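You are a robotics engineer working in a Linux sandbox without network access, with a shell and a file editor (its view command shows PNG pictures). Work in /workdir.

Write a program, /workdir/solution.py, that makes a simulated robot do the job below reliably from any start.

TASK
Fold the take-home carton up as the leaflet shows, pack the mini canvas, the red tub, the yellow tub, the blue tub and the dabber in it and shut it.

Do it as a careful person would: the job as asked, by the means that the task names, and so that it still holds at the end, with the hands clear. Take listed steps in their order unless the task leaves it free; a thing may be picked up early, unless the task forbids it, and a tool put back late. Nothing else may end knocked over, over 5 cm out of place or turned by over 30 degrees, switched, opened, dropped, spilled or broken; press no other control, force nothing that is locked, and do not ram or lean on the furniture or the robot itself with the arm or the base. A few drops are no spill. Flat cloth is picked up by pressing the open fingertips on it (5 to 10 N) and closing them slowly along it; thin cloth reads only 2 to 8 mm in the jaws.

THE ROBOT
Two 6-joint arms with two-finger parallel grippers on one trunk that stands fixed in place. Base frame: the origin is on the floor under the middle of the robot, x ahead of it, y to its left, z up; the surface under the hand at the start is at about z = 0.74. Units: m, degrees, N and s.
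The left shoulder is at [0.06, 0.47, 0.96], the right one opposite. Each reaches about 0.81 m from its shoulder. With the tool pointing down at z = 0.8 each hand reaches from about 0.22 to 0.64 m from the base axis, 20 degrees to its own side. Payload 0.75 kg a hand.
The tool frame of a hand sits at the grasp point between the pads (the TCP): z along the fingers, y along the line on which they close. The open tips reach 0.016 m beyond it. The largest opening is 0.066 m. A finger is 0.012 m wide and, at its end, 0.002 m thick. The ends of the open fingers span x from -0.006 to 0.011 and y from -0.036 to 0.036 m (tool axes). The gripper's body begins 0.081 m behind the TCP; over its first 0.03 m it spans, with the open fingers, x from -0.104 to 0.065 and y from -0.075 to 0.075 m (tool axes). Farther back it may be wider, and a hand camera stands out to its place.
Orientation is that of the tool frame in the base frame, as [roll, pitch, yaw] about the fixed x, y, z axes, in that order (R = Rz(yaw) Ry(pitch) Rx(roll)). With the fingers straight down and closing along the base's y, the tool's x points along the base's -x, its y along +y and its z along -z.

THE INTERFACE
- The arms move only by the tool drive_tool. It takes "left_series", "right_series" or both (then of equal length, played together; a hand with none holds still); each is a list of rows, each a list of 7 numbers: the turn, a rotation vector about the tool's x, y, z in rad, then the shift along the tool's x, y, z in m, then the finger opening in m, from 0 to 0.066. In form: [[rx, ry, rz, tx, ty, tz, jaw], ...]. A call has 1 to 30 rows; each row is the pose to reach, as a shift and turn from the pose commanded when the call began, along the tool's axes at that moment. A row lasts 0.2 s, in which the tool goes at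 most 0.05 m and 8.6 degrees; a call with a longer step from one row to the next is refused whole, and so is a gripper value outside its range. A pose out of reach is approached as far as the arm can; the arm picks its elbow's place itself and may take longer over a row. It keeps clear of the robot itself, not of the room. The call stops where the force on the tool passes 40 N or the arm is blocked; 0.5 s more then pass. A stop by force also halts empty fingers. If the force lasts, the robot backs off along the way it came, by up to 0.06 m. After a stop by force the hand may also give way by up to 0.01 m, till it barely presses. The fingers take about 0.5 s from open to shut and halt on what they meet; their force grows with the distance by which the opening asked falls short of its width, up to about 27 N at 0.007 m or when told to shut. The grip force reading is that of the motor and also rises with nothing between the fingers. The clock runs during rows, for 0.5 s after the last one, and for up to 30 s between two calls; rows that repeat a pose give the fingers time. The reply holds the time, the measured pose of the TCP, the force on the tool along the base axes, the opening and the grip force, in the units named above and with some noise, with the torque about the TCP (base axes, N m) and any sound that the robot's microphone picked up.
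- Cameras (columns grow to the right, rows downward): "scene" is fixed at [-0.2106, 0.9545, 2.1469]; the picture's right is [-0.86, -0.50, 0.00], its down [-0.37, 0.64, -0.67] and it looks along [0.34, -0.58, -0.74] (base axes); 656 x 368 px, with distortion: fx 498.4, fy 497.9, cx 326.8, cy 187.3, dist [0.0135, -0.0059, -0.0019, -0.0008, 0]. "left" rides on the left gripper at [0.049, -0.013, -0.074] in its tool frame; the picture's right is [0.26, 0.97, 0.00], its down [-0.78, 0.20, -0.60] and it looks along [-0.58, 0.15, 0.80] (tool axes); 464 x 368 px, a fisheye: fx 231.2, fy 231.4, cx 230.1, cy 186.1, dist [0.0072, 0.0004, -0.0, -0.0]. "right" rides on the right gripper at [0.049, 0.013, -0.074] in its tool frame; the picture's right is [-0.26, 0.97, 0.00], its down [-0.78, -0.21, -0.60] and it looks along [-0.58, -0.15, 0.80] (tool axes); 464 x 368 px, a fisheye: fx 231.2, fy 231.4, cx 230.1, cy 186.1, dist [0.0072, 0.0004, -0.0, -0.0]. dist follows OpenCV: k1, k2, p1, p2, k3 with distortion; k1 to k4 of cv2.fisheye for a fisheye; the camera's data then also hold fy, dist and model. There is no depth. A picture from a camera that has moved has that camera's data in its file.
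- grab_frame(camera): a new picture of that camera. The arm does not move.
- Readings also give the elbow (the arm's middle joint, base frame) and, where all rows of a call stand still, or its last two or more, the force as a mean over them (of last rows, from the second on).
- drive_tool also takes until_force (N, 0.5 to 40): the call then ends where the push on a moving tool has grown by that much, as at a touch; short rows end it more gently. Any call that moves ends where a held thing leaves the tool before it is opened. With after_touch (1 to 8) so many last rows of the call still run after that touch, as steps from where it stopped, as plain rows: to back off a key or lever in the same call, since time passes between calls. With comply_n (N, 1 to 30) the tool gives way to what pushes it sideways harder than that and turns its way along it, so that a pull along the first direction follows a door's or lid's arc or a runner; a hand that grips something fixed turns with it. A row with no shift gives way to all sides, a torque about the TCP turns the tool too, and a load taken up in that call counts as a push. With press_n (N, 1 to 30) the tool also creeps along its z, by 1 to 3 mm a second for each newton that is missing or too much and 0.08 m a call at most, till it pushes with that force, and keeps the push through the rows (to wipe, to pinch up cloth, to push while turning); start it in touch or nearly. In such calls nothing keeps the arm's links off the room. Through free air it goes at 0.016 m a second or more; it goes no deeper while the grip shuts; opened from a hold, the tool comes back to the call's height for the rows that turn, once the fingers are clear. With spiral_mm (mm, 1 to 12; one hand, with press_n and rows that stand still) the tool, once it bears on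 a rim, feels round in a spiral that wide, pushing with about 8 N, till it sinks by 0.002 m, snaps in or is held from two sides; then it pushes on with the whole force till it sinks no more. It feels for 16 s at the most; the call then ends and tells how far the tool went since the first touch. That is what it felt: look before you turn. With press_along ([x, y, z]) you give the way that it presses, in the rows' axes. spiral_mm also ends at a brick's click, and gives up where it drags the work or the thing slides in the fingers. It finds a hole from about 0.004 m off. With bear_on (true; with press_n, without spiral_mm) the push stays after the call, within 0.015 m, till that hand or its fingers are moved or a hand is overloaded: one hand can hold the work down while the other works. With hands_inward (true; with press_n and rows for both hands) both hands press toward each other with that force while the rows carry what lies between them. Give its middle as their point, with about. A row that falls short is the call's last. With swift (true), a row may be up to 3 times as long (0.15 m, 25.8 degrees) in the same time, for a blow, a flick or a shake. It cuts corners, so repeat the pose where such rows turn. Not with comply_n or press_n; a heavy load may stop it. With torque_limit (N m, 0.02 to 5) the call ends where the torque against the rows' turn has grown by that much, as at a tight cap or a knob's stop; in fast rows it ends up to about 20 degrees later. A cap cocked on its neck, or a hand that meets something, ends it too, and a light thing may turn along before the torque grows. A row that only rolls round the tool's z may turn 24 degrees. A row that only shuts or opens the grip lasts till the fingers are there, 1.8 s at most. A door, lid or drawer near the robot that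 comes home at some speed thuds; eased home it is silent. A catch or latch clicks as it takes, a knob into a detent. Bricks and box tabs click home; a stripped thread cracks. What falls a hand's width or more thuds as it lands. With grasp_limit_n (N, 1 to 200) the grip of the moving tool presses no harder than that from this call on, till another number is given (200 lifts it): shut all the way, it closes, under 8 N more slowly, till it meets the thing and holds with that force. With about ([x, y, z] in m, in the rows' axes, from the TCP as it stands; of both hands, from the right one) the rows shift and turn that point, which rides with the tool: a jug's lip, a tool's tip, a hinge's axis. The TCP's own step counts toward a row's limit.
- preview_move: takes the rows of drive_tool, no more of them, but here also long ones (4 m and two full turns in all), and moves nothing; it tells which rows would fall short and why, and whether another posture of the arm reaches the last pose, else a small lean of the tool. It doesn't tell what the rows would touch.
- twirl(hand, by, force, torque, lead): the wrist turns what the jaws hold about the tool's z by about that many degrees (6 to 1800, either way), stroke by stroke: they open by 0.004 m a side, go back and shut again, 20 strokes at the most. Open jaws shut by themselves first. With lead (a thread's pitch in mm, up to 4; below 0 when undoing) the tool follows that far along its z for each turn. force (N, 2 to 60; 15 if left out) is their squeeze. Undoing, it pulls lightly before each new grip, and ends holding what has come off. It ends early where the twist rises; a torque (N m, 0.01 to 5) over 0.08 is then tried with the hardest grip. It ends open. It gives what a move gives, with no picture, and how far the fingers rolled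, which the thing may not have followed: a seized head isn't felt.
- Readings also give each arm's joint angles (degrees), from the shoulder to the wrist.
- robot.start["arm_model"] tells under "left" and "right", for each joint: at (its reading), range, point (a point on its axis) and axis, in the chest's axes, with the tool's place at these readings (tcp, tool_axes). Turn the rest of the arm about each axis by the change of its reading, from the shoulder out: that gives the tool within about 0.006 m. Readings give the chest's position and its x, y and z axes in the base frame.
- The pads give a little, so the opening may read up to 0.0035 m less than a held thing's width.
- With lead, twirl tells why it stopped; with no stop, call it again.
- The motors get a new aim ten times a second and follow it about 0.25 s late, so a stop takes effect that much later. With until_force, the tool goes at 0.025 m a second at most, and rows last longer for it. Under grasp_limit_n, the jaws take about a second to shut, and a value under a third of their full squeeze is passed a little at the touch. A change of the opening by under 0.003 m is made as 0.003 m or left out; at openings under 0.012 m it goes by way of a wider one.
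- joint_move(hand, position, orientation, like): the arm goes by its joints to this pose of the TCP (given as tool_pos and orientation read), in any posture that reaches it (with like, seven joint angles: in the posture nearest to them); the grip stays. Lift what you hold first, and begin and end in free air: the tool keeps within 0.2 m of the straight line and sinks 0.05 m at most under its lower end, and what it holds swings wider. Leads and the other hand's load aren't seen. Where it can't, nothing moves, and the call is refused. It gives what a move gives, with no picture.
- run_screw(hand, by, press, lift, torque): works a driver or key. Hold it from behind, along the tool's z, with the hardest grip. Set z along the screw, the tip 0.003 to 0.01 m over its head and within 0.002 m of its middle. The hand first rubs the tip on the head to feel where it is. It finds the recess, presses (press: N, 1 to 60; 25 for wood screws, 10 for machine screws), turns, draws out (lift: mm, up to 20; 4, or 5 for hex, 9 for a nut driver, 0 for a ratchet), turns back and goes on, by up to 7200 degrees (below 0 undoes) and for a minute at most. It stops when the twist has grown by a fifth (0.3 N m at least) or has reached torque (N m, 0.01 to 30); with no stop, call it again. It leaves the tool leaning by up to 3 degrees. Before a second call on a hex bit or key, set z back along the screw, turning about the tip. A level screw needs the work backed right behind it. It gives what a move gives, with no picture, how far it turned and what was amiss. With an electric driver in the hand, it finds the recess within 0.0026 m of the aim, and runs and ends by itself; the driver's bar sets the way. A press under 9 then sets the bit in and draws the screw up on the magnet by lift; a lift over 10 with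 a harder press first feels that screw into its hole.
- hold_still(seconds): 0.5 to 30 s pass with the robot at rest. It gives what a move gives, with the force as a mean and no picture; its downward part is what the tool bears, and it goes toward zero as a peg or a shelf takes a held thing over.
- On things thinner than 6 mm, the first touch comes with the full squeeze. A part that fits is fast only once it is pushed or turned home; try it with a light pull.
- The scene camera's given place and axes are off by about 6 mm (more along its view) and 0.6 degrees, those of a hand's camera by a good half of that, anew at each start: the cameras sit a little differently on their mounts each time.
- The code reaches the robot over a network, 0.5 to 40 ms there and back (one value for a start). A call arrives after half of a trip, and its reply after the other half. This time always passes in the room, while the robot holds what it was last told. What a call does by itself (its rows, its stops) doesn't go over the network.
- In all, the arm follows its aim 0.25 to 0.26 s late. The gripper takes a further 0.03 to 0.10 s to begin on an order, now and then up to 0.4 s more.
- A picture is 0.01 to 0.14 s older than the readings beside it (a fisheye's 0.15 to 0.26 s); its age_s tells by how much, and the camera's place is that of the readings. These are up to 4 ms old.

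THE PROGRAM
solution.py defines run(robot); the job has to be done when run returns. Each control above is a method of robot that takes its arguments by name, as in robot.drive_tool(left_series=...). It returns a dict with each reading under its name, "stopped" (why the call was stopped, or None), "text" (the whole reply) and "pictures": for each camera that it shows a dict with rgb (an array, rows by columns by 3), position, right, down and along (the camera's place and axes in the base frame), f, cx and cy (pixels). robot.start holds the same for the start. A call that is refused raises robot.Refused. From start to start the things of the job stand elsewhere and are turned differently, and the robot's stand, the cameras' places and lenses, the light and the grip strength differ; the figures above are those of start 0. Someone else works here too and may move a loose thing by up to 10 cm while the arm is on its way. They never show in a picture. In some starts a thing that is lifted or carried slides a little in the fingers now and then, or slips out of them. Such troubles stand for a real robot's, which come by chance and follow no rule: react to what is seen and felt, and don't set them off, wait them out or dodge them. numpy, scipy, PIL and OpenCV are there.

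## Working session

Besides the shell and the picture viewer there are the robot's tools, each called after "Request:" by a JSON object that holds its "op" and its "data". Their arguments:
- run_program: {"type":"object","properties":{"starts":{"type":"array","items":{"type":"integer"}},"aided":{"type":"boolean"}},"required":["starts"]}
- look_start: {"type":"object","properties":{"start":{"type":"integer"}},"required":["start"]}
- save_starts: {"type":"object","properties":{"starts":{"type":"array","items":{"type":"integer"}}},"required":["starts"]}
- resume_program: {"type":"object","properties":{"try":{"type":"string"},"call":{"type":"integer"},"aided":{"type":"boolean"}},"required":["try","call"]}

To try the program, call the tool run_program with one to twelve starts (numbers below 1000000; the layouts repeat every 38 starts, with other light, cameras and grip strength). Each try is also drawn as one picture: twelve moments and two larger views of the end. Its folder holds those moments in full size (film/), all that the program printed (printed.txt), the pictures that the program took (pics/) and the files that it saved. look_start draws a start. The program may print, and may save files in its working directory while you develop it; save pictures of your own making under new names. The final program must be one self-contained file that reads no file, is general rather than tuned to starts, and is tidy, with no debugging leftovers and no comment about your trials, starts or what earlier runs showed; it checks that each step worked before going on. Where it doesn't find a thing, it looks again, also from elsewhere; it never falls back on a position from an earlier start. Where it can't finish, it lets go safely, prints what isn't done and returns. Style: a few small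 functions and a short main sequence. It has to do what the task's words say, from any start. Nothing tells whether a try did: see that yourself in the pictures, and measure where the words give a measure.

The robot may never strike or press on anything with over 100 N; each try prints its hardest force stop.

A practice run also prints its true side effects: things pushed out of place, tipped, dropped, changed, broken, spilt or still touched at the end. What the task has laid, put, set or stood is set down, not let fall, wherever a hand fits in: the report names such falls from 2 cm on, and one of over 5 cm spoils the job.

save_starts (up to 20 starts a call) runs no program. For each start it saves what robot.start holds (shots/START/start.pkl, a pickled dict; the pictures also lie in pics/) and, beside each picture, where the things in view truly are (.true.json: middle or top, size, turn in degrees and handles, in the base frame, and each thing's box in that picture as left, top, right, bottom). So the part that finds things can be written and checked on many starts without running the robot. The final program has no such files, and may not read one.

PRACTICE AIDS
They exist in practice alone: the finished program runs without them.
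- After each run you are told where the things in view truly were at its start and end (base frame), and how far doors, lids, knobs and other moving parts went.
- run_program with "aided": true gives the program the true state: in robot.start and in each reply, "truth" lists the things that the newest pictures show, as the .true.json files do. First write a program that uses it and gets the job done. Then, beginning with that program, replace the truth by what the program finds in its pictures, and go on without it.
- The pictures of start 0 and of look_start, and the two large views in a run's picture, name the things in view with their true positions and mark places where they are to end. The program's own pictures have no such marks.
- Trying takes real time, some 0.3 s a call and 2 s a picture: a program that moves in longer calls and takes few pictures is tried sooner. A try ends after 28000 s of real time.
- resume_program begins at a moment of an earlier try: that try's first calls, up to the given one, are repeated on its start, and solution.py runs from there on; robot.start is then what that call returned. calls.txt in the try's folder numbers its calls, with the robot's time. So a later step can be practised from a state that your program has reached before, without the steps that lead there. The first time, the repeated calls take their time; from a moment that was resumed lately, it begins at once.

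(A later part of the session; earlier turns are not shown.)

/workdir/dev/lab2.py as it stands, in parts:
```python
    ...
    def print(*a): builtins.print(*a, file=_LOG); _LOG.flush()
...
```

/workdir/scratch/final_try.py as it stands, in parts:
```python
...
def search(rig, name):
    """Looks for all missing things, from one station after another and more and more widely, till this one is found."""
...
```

View /workdir/runs/045_start3/film.png

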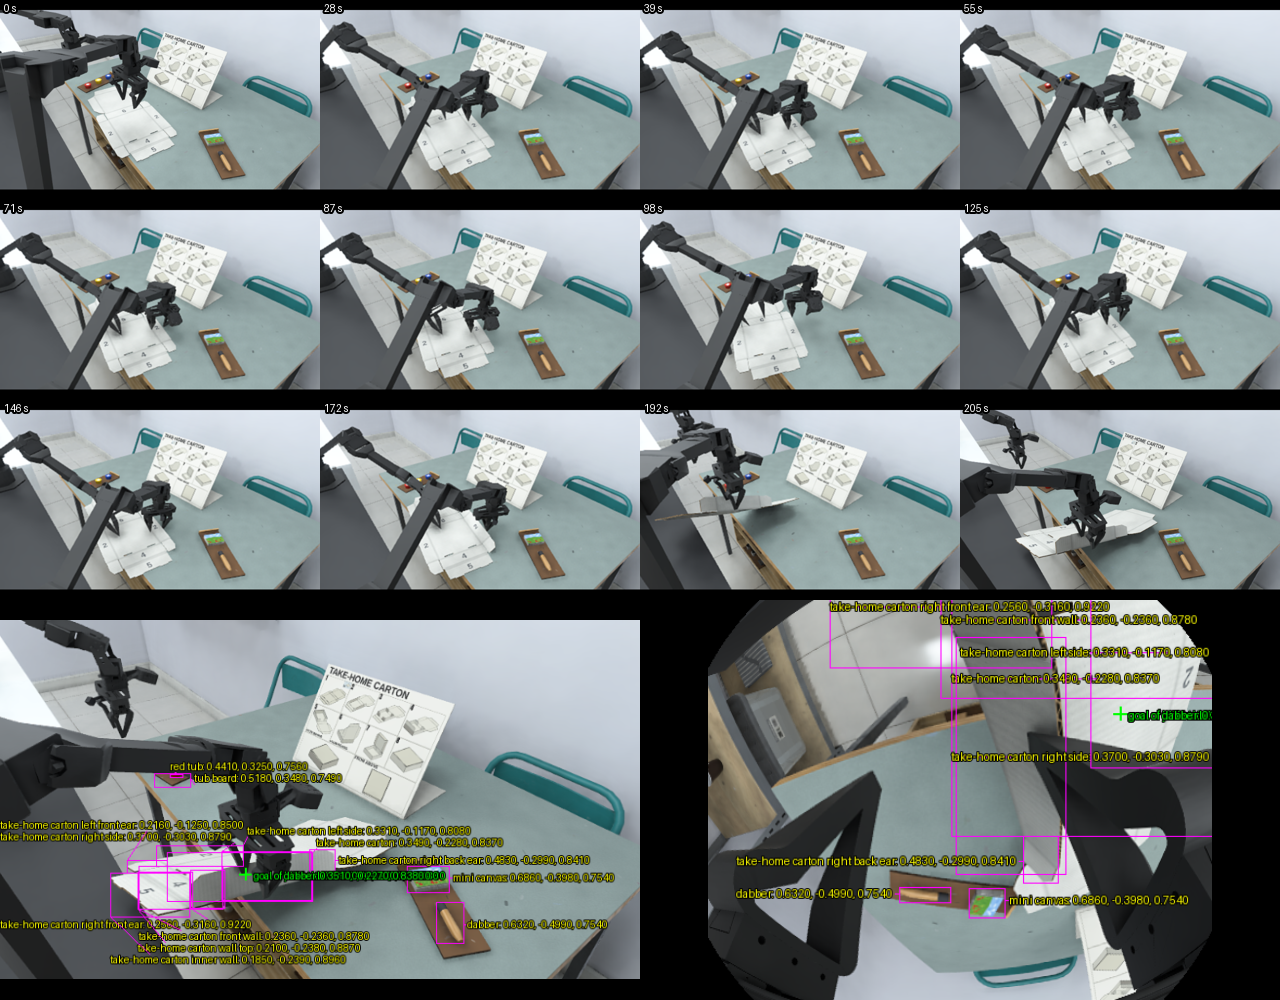

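```bash
cd /workdir; ls runs/045_start3/pics | tail -30 | tr '\n' ' '; sed -n '136,152p' runs/045_start3/calls.txt | cut -c1-160; python3 - <<'E'
import cv2,glob,numpy as np
fs=sorted(glob.glob('runs/045_start3/pics/*right.png'))[-6:]
print(fs)
ims=[cv2.imread(f) for f in fs]
cv2.imwrite('scratch/a.png',np.vstack([np.hstack(ims[:3]),np.hstack(ims[3:])]))
E
```

```text
157_right.json 157_right.png 159_right.json 159_right.png 160_left.json 160_left.png 163_right.json 163_right.png 175_left.json 175_left.png 176_right.json 176_right.png 183_left.json 183_left.png 184_right.json 184_right.png 186_left.json 186_left.png 187_right.json 187_right.png 189_left.json 189_left.png 190_right.json 190_right.png 193_left.json 193_left.png 194_right.json 194_right.png 196_scene.json 196_scene.png 136 167.1 s grab_frame
137 169.2 s drive_tool
138 169.9 s drive_tool
139 170.1 s grab_frame
140 171.8 s drive_tool
141 172.7 s drive_tool
142 174.0 s drive_tool
143 175.3 s drive_tool
144 176.2 s drive_tool
145 180.2 s hold_still
146 181.8 s drive_tool
147 182.9 s drive_tool
148 184.2 s drive_tool
149 184.5 s grab_frame
150 184.5 s grab_frame
151 186.8 s drive_tool
152 188.1 s drive_tool
['runs/045_start3/pics/163_right.png', 'runs/045_start3/pics/176_right.png', 'runs/045_start3/pics/184_right.png', 'runs/045_start3/pics/187_right.png', 'runs/045_start3/pics/190_right.png', 'runs/045_start3/pics/194_right.png']
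```

View /workdir/scratch/a.png

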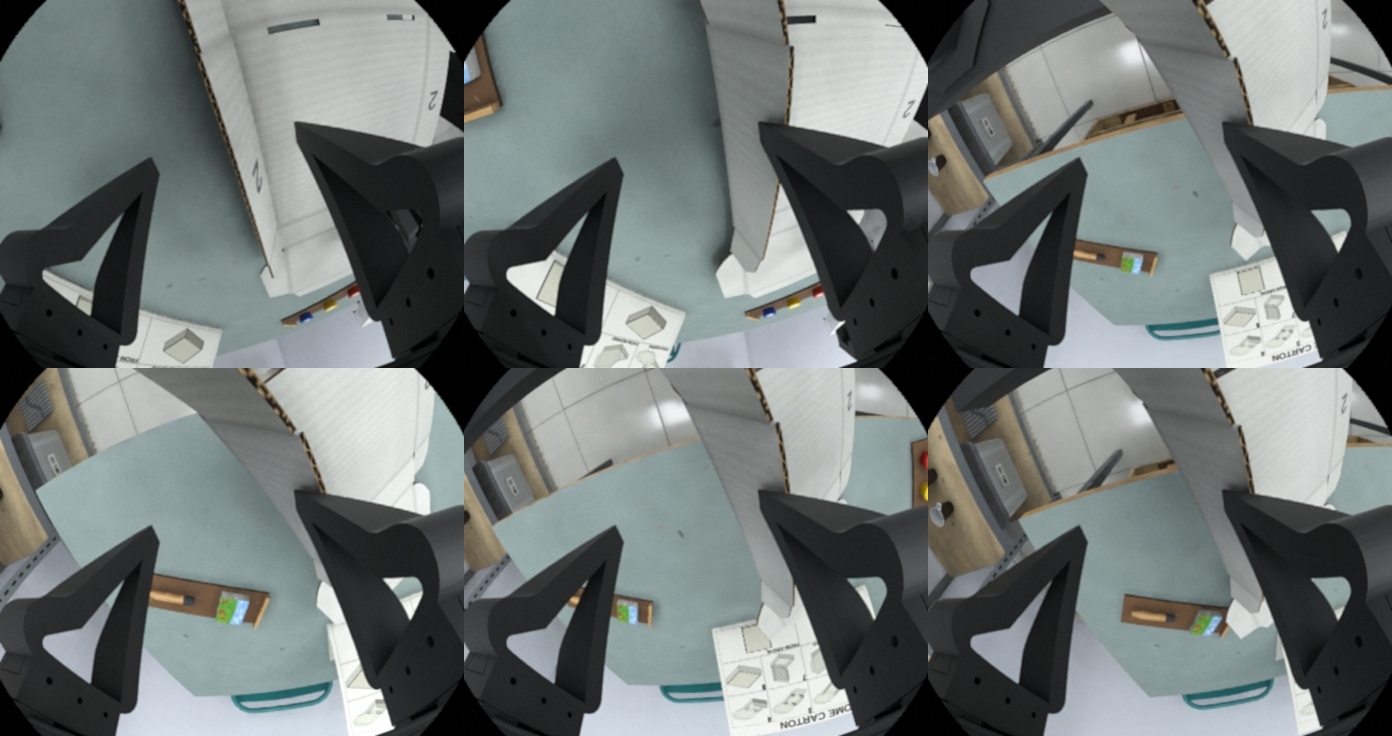

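```bash
cd /workdir; cat > scratch/lays.py <<'E'
import re,sys,glob
for run in sys.argv[1].split(','):
  for f in sorted(glob.glob(f'runs/{run}_start*/log.txt'),key=lambda f:int(re.search(r'start(\d+)',f)[1])):
    k=re.search(r'start(\d+)',f)[1]; name=None; out=[]; ang={}
    for l in open(f):
        if l.startswith(('ACT','MOVE')):
            w=l.split(); name=w[1] if w[2]=='lay' else None
            if name: out.append([name,'',[],''])
        for n,v in re.findall(r'(\w+)=(-?\d+)',l) if l.startswith(' #') else []: ang[n]=int(v)
        if not name: continue
        if l.startswith(' stances'): out[-1][1]=re.search(r'along (-?\d+) lean (-?\d+) tilt (-?\d+) side (-?\d)',l).expand(r'\1:\2/\3/\4')
        m=re.match(r' #\d+ lay \| . \[ *(-?\d+) +(-?\d+) +(-?\d+)\] e\[ *(-?\d+) +(-?\d+) +(-?\d+)\] F\[ *(-?\d+) +(-?\d+) +(-?\d+)\]',l)
        if m: out[-1][2].append(f"({m[1]},{m[3]})e{m[4]},{m[6]} F{m[7]},{m[9]} ={ang.get(name,0)}/{ang.get('fear'+name[-1],0)}")
        if l.startswith('UPSET'): out[-1][3]+=' UP '+l[10:40].strip()
        if l.startswith('  ->'):
            m=re.search(name+r'=(\S+)',l); out[-1][3]+=' -> '+(m[1] if m else '')
    for n,s,t,r in out:
        if n in sys.argv[2:]: print(run,k,n,s,' | '.join(t[-2:]),r)
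E
python3 scratch/lays.py 041,043,045 sideR; python3 scratch/lays.py 041,043,045 sideL | cut -c1-150
```

```text
041 0 sideR -45:30/-10/1 (75,33)e-4,-5 F11,-3 =125/0 | (64,29)e5,4 F8,7 =137/-4  -> 78(79)
041 0 sideR -45:8/-10/1 (66,29)e-2,-3 F13,1 =135/-2 | (64,26)e6,4 F10,12 =140/-10  -> 96(96)
041 2 sideR -45:8/-10/1 (70,34)e-1,-0 F10,-3 =128/0 | (66,28)e6,5 F6,9 =137/-5  -> 79(80)
041 3 sideR -45:8/0/1 (68,35)e-3,1 F10,-2 =126/0 | (64,29)e4,6 F7,9 =137/-4  -> 78(79)
041 5 sideR -60:8/-10/-1 (71,33)e0,-1 F10,-3 =125/0 | (65,27)e6,3 F5,10 =137/-4  -> 80(79)
041 7 sideR -60:8/0/-1 (77,35)e-1,-2 F9,-3 =118/0 | (65,26)e6,3 F7,5 =136/-4  -> 79(78)
041 8 sideR -60:8/-10/-1 (70,35)e-1,1 F9,-3 =125/0 | (65,27)e4,4 F5,11 =138/-6  -> 82(80)
041 9 sideR -45:8/0/1 (71,33)e0,-2 F13,-4 =126/0 | (65,29)e5,5 F11,3 =136/-2  -> 77(78)
041 10 sideR -45:8/0/1 (70,32)e-0,-2 F12,-5 =127/0 | (64,28)e5,5 F10,4 =137/-3  -> 78(78)
041 13 sideR -60:8/-10/1 (70,35)e-1,0 F10,-3 =126/0 | (65,29)e5,5 F7,7 =137/-5  -> 77(79)
041 14 sideR -45:8/0/1 (70,32)e-1,-1 F11,-3 =128/0 | (65,29)e6,6 F11,3 =137/-4  -> 79(79)
041 16 sideR -45:8/0/1 (69,33)e-1,-1 F13,-3 =127/0 | (64,30)e5,7 F11,3 =135/-2  -> 78(78)
043 0 sideR -25:8/-10/1 (68,29)e-2,-4 F10,1 =130/0 | (65,27)e6,4 F8,7 =136/-3  -> 77(79)
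043 1 sideR -45:8/0/-1 (67,31)e-2,-2 F11,1 =129/0 | (63,27)e4,4 F9,6 =136/-3  -> 83(79)
043 2 sideR -60:8/-10/-1 (79,37)e1,1 F9,-4 =116/0 | (66,27)e6,3 F5,10 =137/-5  -> 80(80)
043 3 sideR -45:8/0/1 (70,34)e-1,0 F11,-3 =127/0 | (64,30)e4,6 F8,4 =136/-4  -> 75(79)
043 3 sideR -45:8/0/1 (66,30)e6,6 F11,4 =137/-4 | (63,26)e4,3 F2,14 =143/-15  -> 87(86)
043 4 sideR -45:8/-10/-1 (81,37)e3,0 F8,-4 =115/0 | (67,27)e8,3 F6,12 =138/-5  -> 80(80)
043 5 sideR -45:8/0/1 (70,33)e-0,-1 F10,-3 =128/0 | (65,29)e6,5 F9,6 =137/-4  -> 83(79)
043 7 sideR -60:8/-10/-1 (71,36)e1,2 F7,-1 =121/0 | (64,26)e5,2 F6,10 =137/-5  -> 80(79)
043 8 sideR -60:8/-10/-1 (71,32)e-0,-2 F10,-4 =126/0 | (65,28)e5,4 F6,7 =136/-2  -> 78(78)
043 11 sideR -45:8/-10/1 (71,33)e0,-1 F12,-3 =127/0 | (66,29)e6,6 F7,8 =136/-3  -> 78(79)
043 13 sideR -60:8/-10/-1 (72,35)e1,1 F8,-3 =123/0 | (65,27)e5,3 F6,11 =138/-6  -> 80(80)
043 14 sideR -45:8/-10/1 (78,36)e-1,-0 F7,3 =119/0 | (67,26)e6,3 F8,12 =139/-8  -> 81(81)
043 16 sideR -25:8/0/1 (77,33)e-1,-3 F13,-4 =121/0 | (66,30)e6,6 F10,3 =136/-2  -> 77(78)
045 3 sideR -60:8/-10/-1 (61,28)e-3,-1 F8,8 =137/-3 | (62,23)e2,-0 F7,16 =142/-14  UP the carton does not look as ex
045 6 sideR -25:8/-10/-1 (73,31)e2,-2 F10,-4 =128/0 | (68,27)e8,4 F7,10 =137/-4  -> 81(79)
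045 9 sideR -25:8/-10/1 (77,34)e-2,-3 F13,-4 =122/0 | (66,31)e6,8 F8,7 =136/-3  -> 78(79)
045 10 sideR -45:8/0/1 (69,34)e-1,-0 F11,-3 =128/0 | (65,29)e5,5 F7,8 =137/-4  -> 79(79)
045 12 sideR -45:8/-10/1 (69,34)e-2,0 F12,-5 =127/0 | (65,29)e5,5 F7,10 =137/-4  -> 78(79)
045 14 sideR -25:8/-10/1 (77,33)e-1,-3 F11,-5 =123/0 | (67,29)e6,6 F6,5 =136/-3  -> 77(79)
045 15 sideR -45:8/-10/-1 (69,33)e-0,-1 F11,1 =129/0 | (66,29)e6,6 F7,5 =136/-3  -> 81(78)
045 17 sideR -60:8/0/-1 (73,32)e2,-2 F11,-5 =125/0 | (66,27)e7,3 F8,6 =136/-3  -> 80(79)
045 18 sideR -45:8/-10/1 (73,31)e2,-3 F11,-4 =127/0 | (66,29)e7,5 F11,5 =137/-4  -> 78(79)
045 19 sideR -45:8/-10/1 (70,35)e-1,1 F11,-3 =127/0 | (64,29)e5,5 F7,8 =138/-5  -> 80(80)
045 39 sideR -60:8/-10/-1 (72,35)e1,1 F9,-2 =123/0 | (66,26)e7,3 F6,11 =138/-5  -> 81(80)
045 49 sideR -45:8/-10/1 (70,33)e-0,-0 F11,-2 =128/0 | (66,29)e7,5 F8,10 =137/-4  -> 78(80)
041 0 sideL -45:-8/0/-1 (-79,34)e1,-2 F-10,4 =122/0 | (-65,26)e-5,4 F-16,17 =143/-16  -> 83(82)
041 2 sideL -45:-8/0/-1 (-74,30)e-2,-5 F-12,4 =131/0 | (-68,25)e-9,1 F-17,14 =142/-13  -> 83(82)
041 3 sideL -45:8/0/-1 (-77,35)e0,-2 F-10,4 =122/0 | (-66,25)e-6,2 F-16,14 =142/-13  -> 81(82)
041 5 sideL -45:-8/0/1 (-81,33)e-3,-4 F-10,3 =121/0 | (-69,26)e-9,2 F-13,11 =137/-5  -> 79(79)
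041 7 sideL -60:-8/0/1 (-73,29)e-2,-5 F-11,5 =129/0 | (-67,25)e-8,1 F-14,11 =139/-9  -> 80(80)
041 8 sideL -45:-8/0/-1 (-76,28)e-5,-6 F-11,2 =130/0 | (-69,24)e-9,0 F-16,15 =141/-12  -> 82(82)
041 9 sideL -45:-8/0/-1 (-73,30)e-2,-4 F-13,5 =130/0 | (-68,25)e-8,2 F-18,13 =142/-14  -> 82(82)
041 10 sideL -45:-8/0/-1 (-73,30)e-2,-3 F-11,5 =130/0 | (-68,25)e-8,2 F-14,15 =142/-14  -> 82(82)
041 13 sideL -45:-8/0/-1 (-74,30)e-3,-4 F-11,3 =129/0 | (-67,25)e-7,1 F-15,12 =141/-12  -> 78(81)
041 14 sideL -60:-8/0/1 (-80,32)e-2,-4 F-12,2 =122/0 | (-66,25)e-6,2 F-16,16 =143/-16  -> 82(83)
041 14 sideL -60:-8/0/-1 (-101,38)e-8,1 F-16,12 =92/76  UP stopped in row 4 (right hand): -> 79(83)
041 16 sideL -45:-8/0/-1 (-80,33)e-2,-3 F-11,3 =123/0 | (-67,25)e-7,2 F-19,18 =143/-16  -> 78(83)
043 0 sideL -45:-8/0/-1 (-78,32)e1,-4 F-10,6 =125/0 | (-68,24)e-8,1 F-15,16 =142/-15  -> 80(83)
043 1 sideL -45:-8/0/1 (-77,34)e2,-3 F-8,5 =122/0 | (-66,24)e-6,1 F-11,15 =141/-12  -> 79(82)
043 2 sideL -45:-8/0/1 (-77,34)e1,-2 F-9,5 =122/0 | (-65,26)e-6,2 F-11,12 =140/-11  -> 80(81)
043 3 sideL -60:-8/0/1 (-74,30)e-4,-4 F-13,4 =130/0 | (-66,26)e-6,2 F-17,13 =142/-15  -> 82(82)
043 4 sideL -45:-8/0/1 (-79,34)e-1,-3 F-9,4 =121/0 | (-65,25)e-6,1 F-13,13 =140/-11  UP stopped in row 5 (left hand): -> 73(81)
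043 4 sideL -45:-8/0/-1 (-66,26)e-6,2 F-12,15 =143/-17 | (-64,23)e-5,-0 F-14,18 =147/-27  -> 87(89)
043 5 sideL -60:-8/0/1 (-74,30)e-3,-4 F-13,2 =129/0 | (-66,25)e-6,2 F-14,15 =142/-13  -> 84(82)
043 7 sideL -25:-8/0/1 (-79,33)e-1,-4 F-8,3 =121/0 | (-69,27)e-9,3 F-10,10 =138/-5  -> 78(79)
043 8 sideL -45:-8/0/1 (-76,29)e-5,-4 F-10,2 =127/0 | (-69,24)e-10,0 F-15,14 =140/-10  UP stopped in row 4 (left hand): -> 73(81)
043 8 sideL -45:-8/0/-1 (-64,26)e-4,2 F-14,14 =142/-13 | (-62,23)e-2,-0 F-15,15 =146/-24  -> 85(87)
043 11 sideL -45:-8/0/-1 (-81,34)e-2,-2 F-8,5 =121/0 | (-67,26)e-6,3 F-14,14 =140/-11  -> 81(81)
043 13 sideL -45:-8/0/1 (-74,28)e-3,-6 F-10,2 =129/0 | (-66,25)e-7,2 F-13,13 =140/-9  -> 81(81)
043 14 sideL -45:-8/0/1 (-74,27)e-3,-6 F-11,3 =130/0 | (-68,24)e-8,1 F-15,14 =140/-11  UP stopped in row 2 (left hand): -> 74(81)
043 14 sideL -45:8/0/-1 (-65,26)e-5,3 F-13,17 =143/-16 | (-64,25)e-4,2 F-13,14 =145/-24  -> 82(86)
043 16 sideL -45:-8/0/-1 (-80,32)e-1,-4 F-13,3 =124/0 | (-66,26)e-6,3 F-19,15 =143/-16  -> 82(83)
045 6 sideL -45:-8/0/1 (-74,28)e-2,-5 F-9,3 =130/0 | (-69,25)e-9,2 F-12,11 =139/-8  -> 80(80)
045 9 sideL -45:8/0/-1 (-77,35)e2,-2 F-7,6 =122/0 | (-65,25)e-6,2 F-13,17 =142/-13  -> 81(82)
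045 10 sideL -45:8/0/-1 (-74,30)e-3,-4 F-10,3 =129/0 | (-68,25)e-8,2 F-16,13 =141/-12  -> 81(82)
045 12 sideL -45:-8/0/-1 (-75,29)e-4,-5 F-13,2 =130/0 | (-69,24)e-9,1 F-18,14 =142/-13  UP the carton does not look as ex -> 73(82)
045 12 sideL -60:-18/0/-1 (-64,24)e-4,1 F-16,12 =143/-17 | (-63,22)e-2,-1 F-18,16 =147/-27  -> 92(88)
045 14 sideL -45:-8/0/1 (-74,29)e-2,-5 F-9,5 =130/0 | (-68,24)e-8,0 F-13,15 =141/-13  -> 82(82)
045 15 sideL -45:-8/0/-1 (-75,28)e-4,-6 F-13,2 =131/0 | (-68,25)e-8,2 F-17,13 =141/-12  -> 81(82)
045 17 sideL -45:-8/0/1 (-82,34)e-4,-2 F-9,2 =118/0 | (-67,25)e-8,1 F-14,14 =140/-10  -> 83(81)
045 18 sideL -45:-8/0/-1 (-79,34)e-1,-2 F-9,3 =121/0 | (-67,25)e-7,2 F-14,16 =142/-14  -> 82(83)
045 19 sideL -45:-8/0/-1 (-73,31)e-2,-4 F-11,4 =130/0 | (-67,25)e-8,2 F-14,15 =142/-13  -> 82(82)
045 39 sideL -45:-8/0/1 (-73,28)e-1,-5 F-10,4 =130/0 | (-67,25)e-7,2 F-13,12 =140/-10  -> 80(81)
045 49 sideL -45:-8/0/-1 (-80,34)e-2,-2 F-10,4 =121/0 | (-68,25)e-8,2 F-15,14 =141/-13  -> 79(82)
```

```bash
cd /workdir; ls; ls src; wc -l src/*; ls runs | tail -20
```

```text
__pycache__
b.sh
dev
f.sh
final.py
g.sh
old
pics
r.sh
runs
scratch
seg.sh
shots
sim
solution.py
src
start0
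01_geo.py
02_kin.py
03_model.py
04_view.py
05_track.py
06_find.py
07_rig.py
08_plan.py
09_fold.py
10_pack.py
11_job.py
   65 src/01_geo.py
   64 src/02_kin.py
   92 src/03_model.py
   92 src/04_view.py
  136 src/05_track.py
   92 src/06_find.py
  259 src/07_rig.py
  173 src/08_plan.py
  480 src/09_fold.py
  139 src/10_pack.py
  209 src/11_job.py
 1801 total
043_start16
043_start2
043_start3
043_start4
043_start5
043_start7
043_start8
044_start14
045_start10
045_start12
045_start14
045_start15
045_start17
045_start18
045_start19
045_start3
045_start39
045_start49
045_start6
045_start9
```

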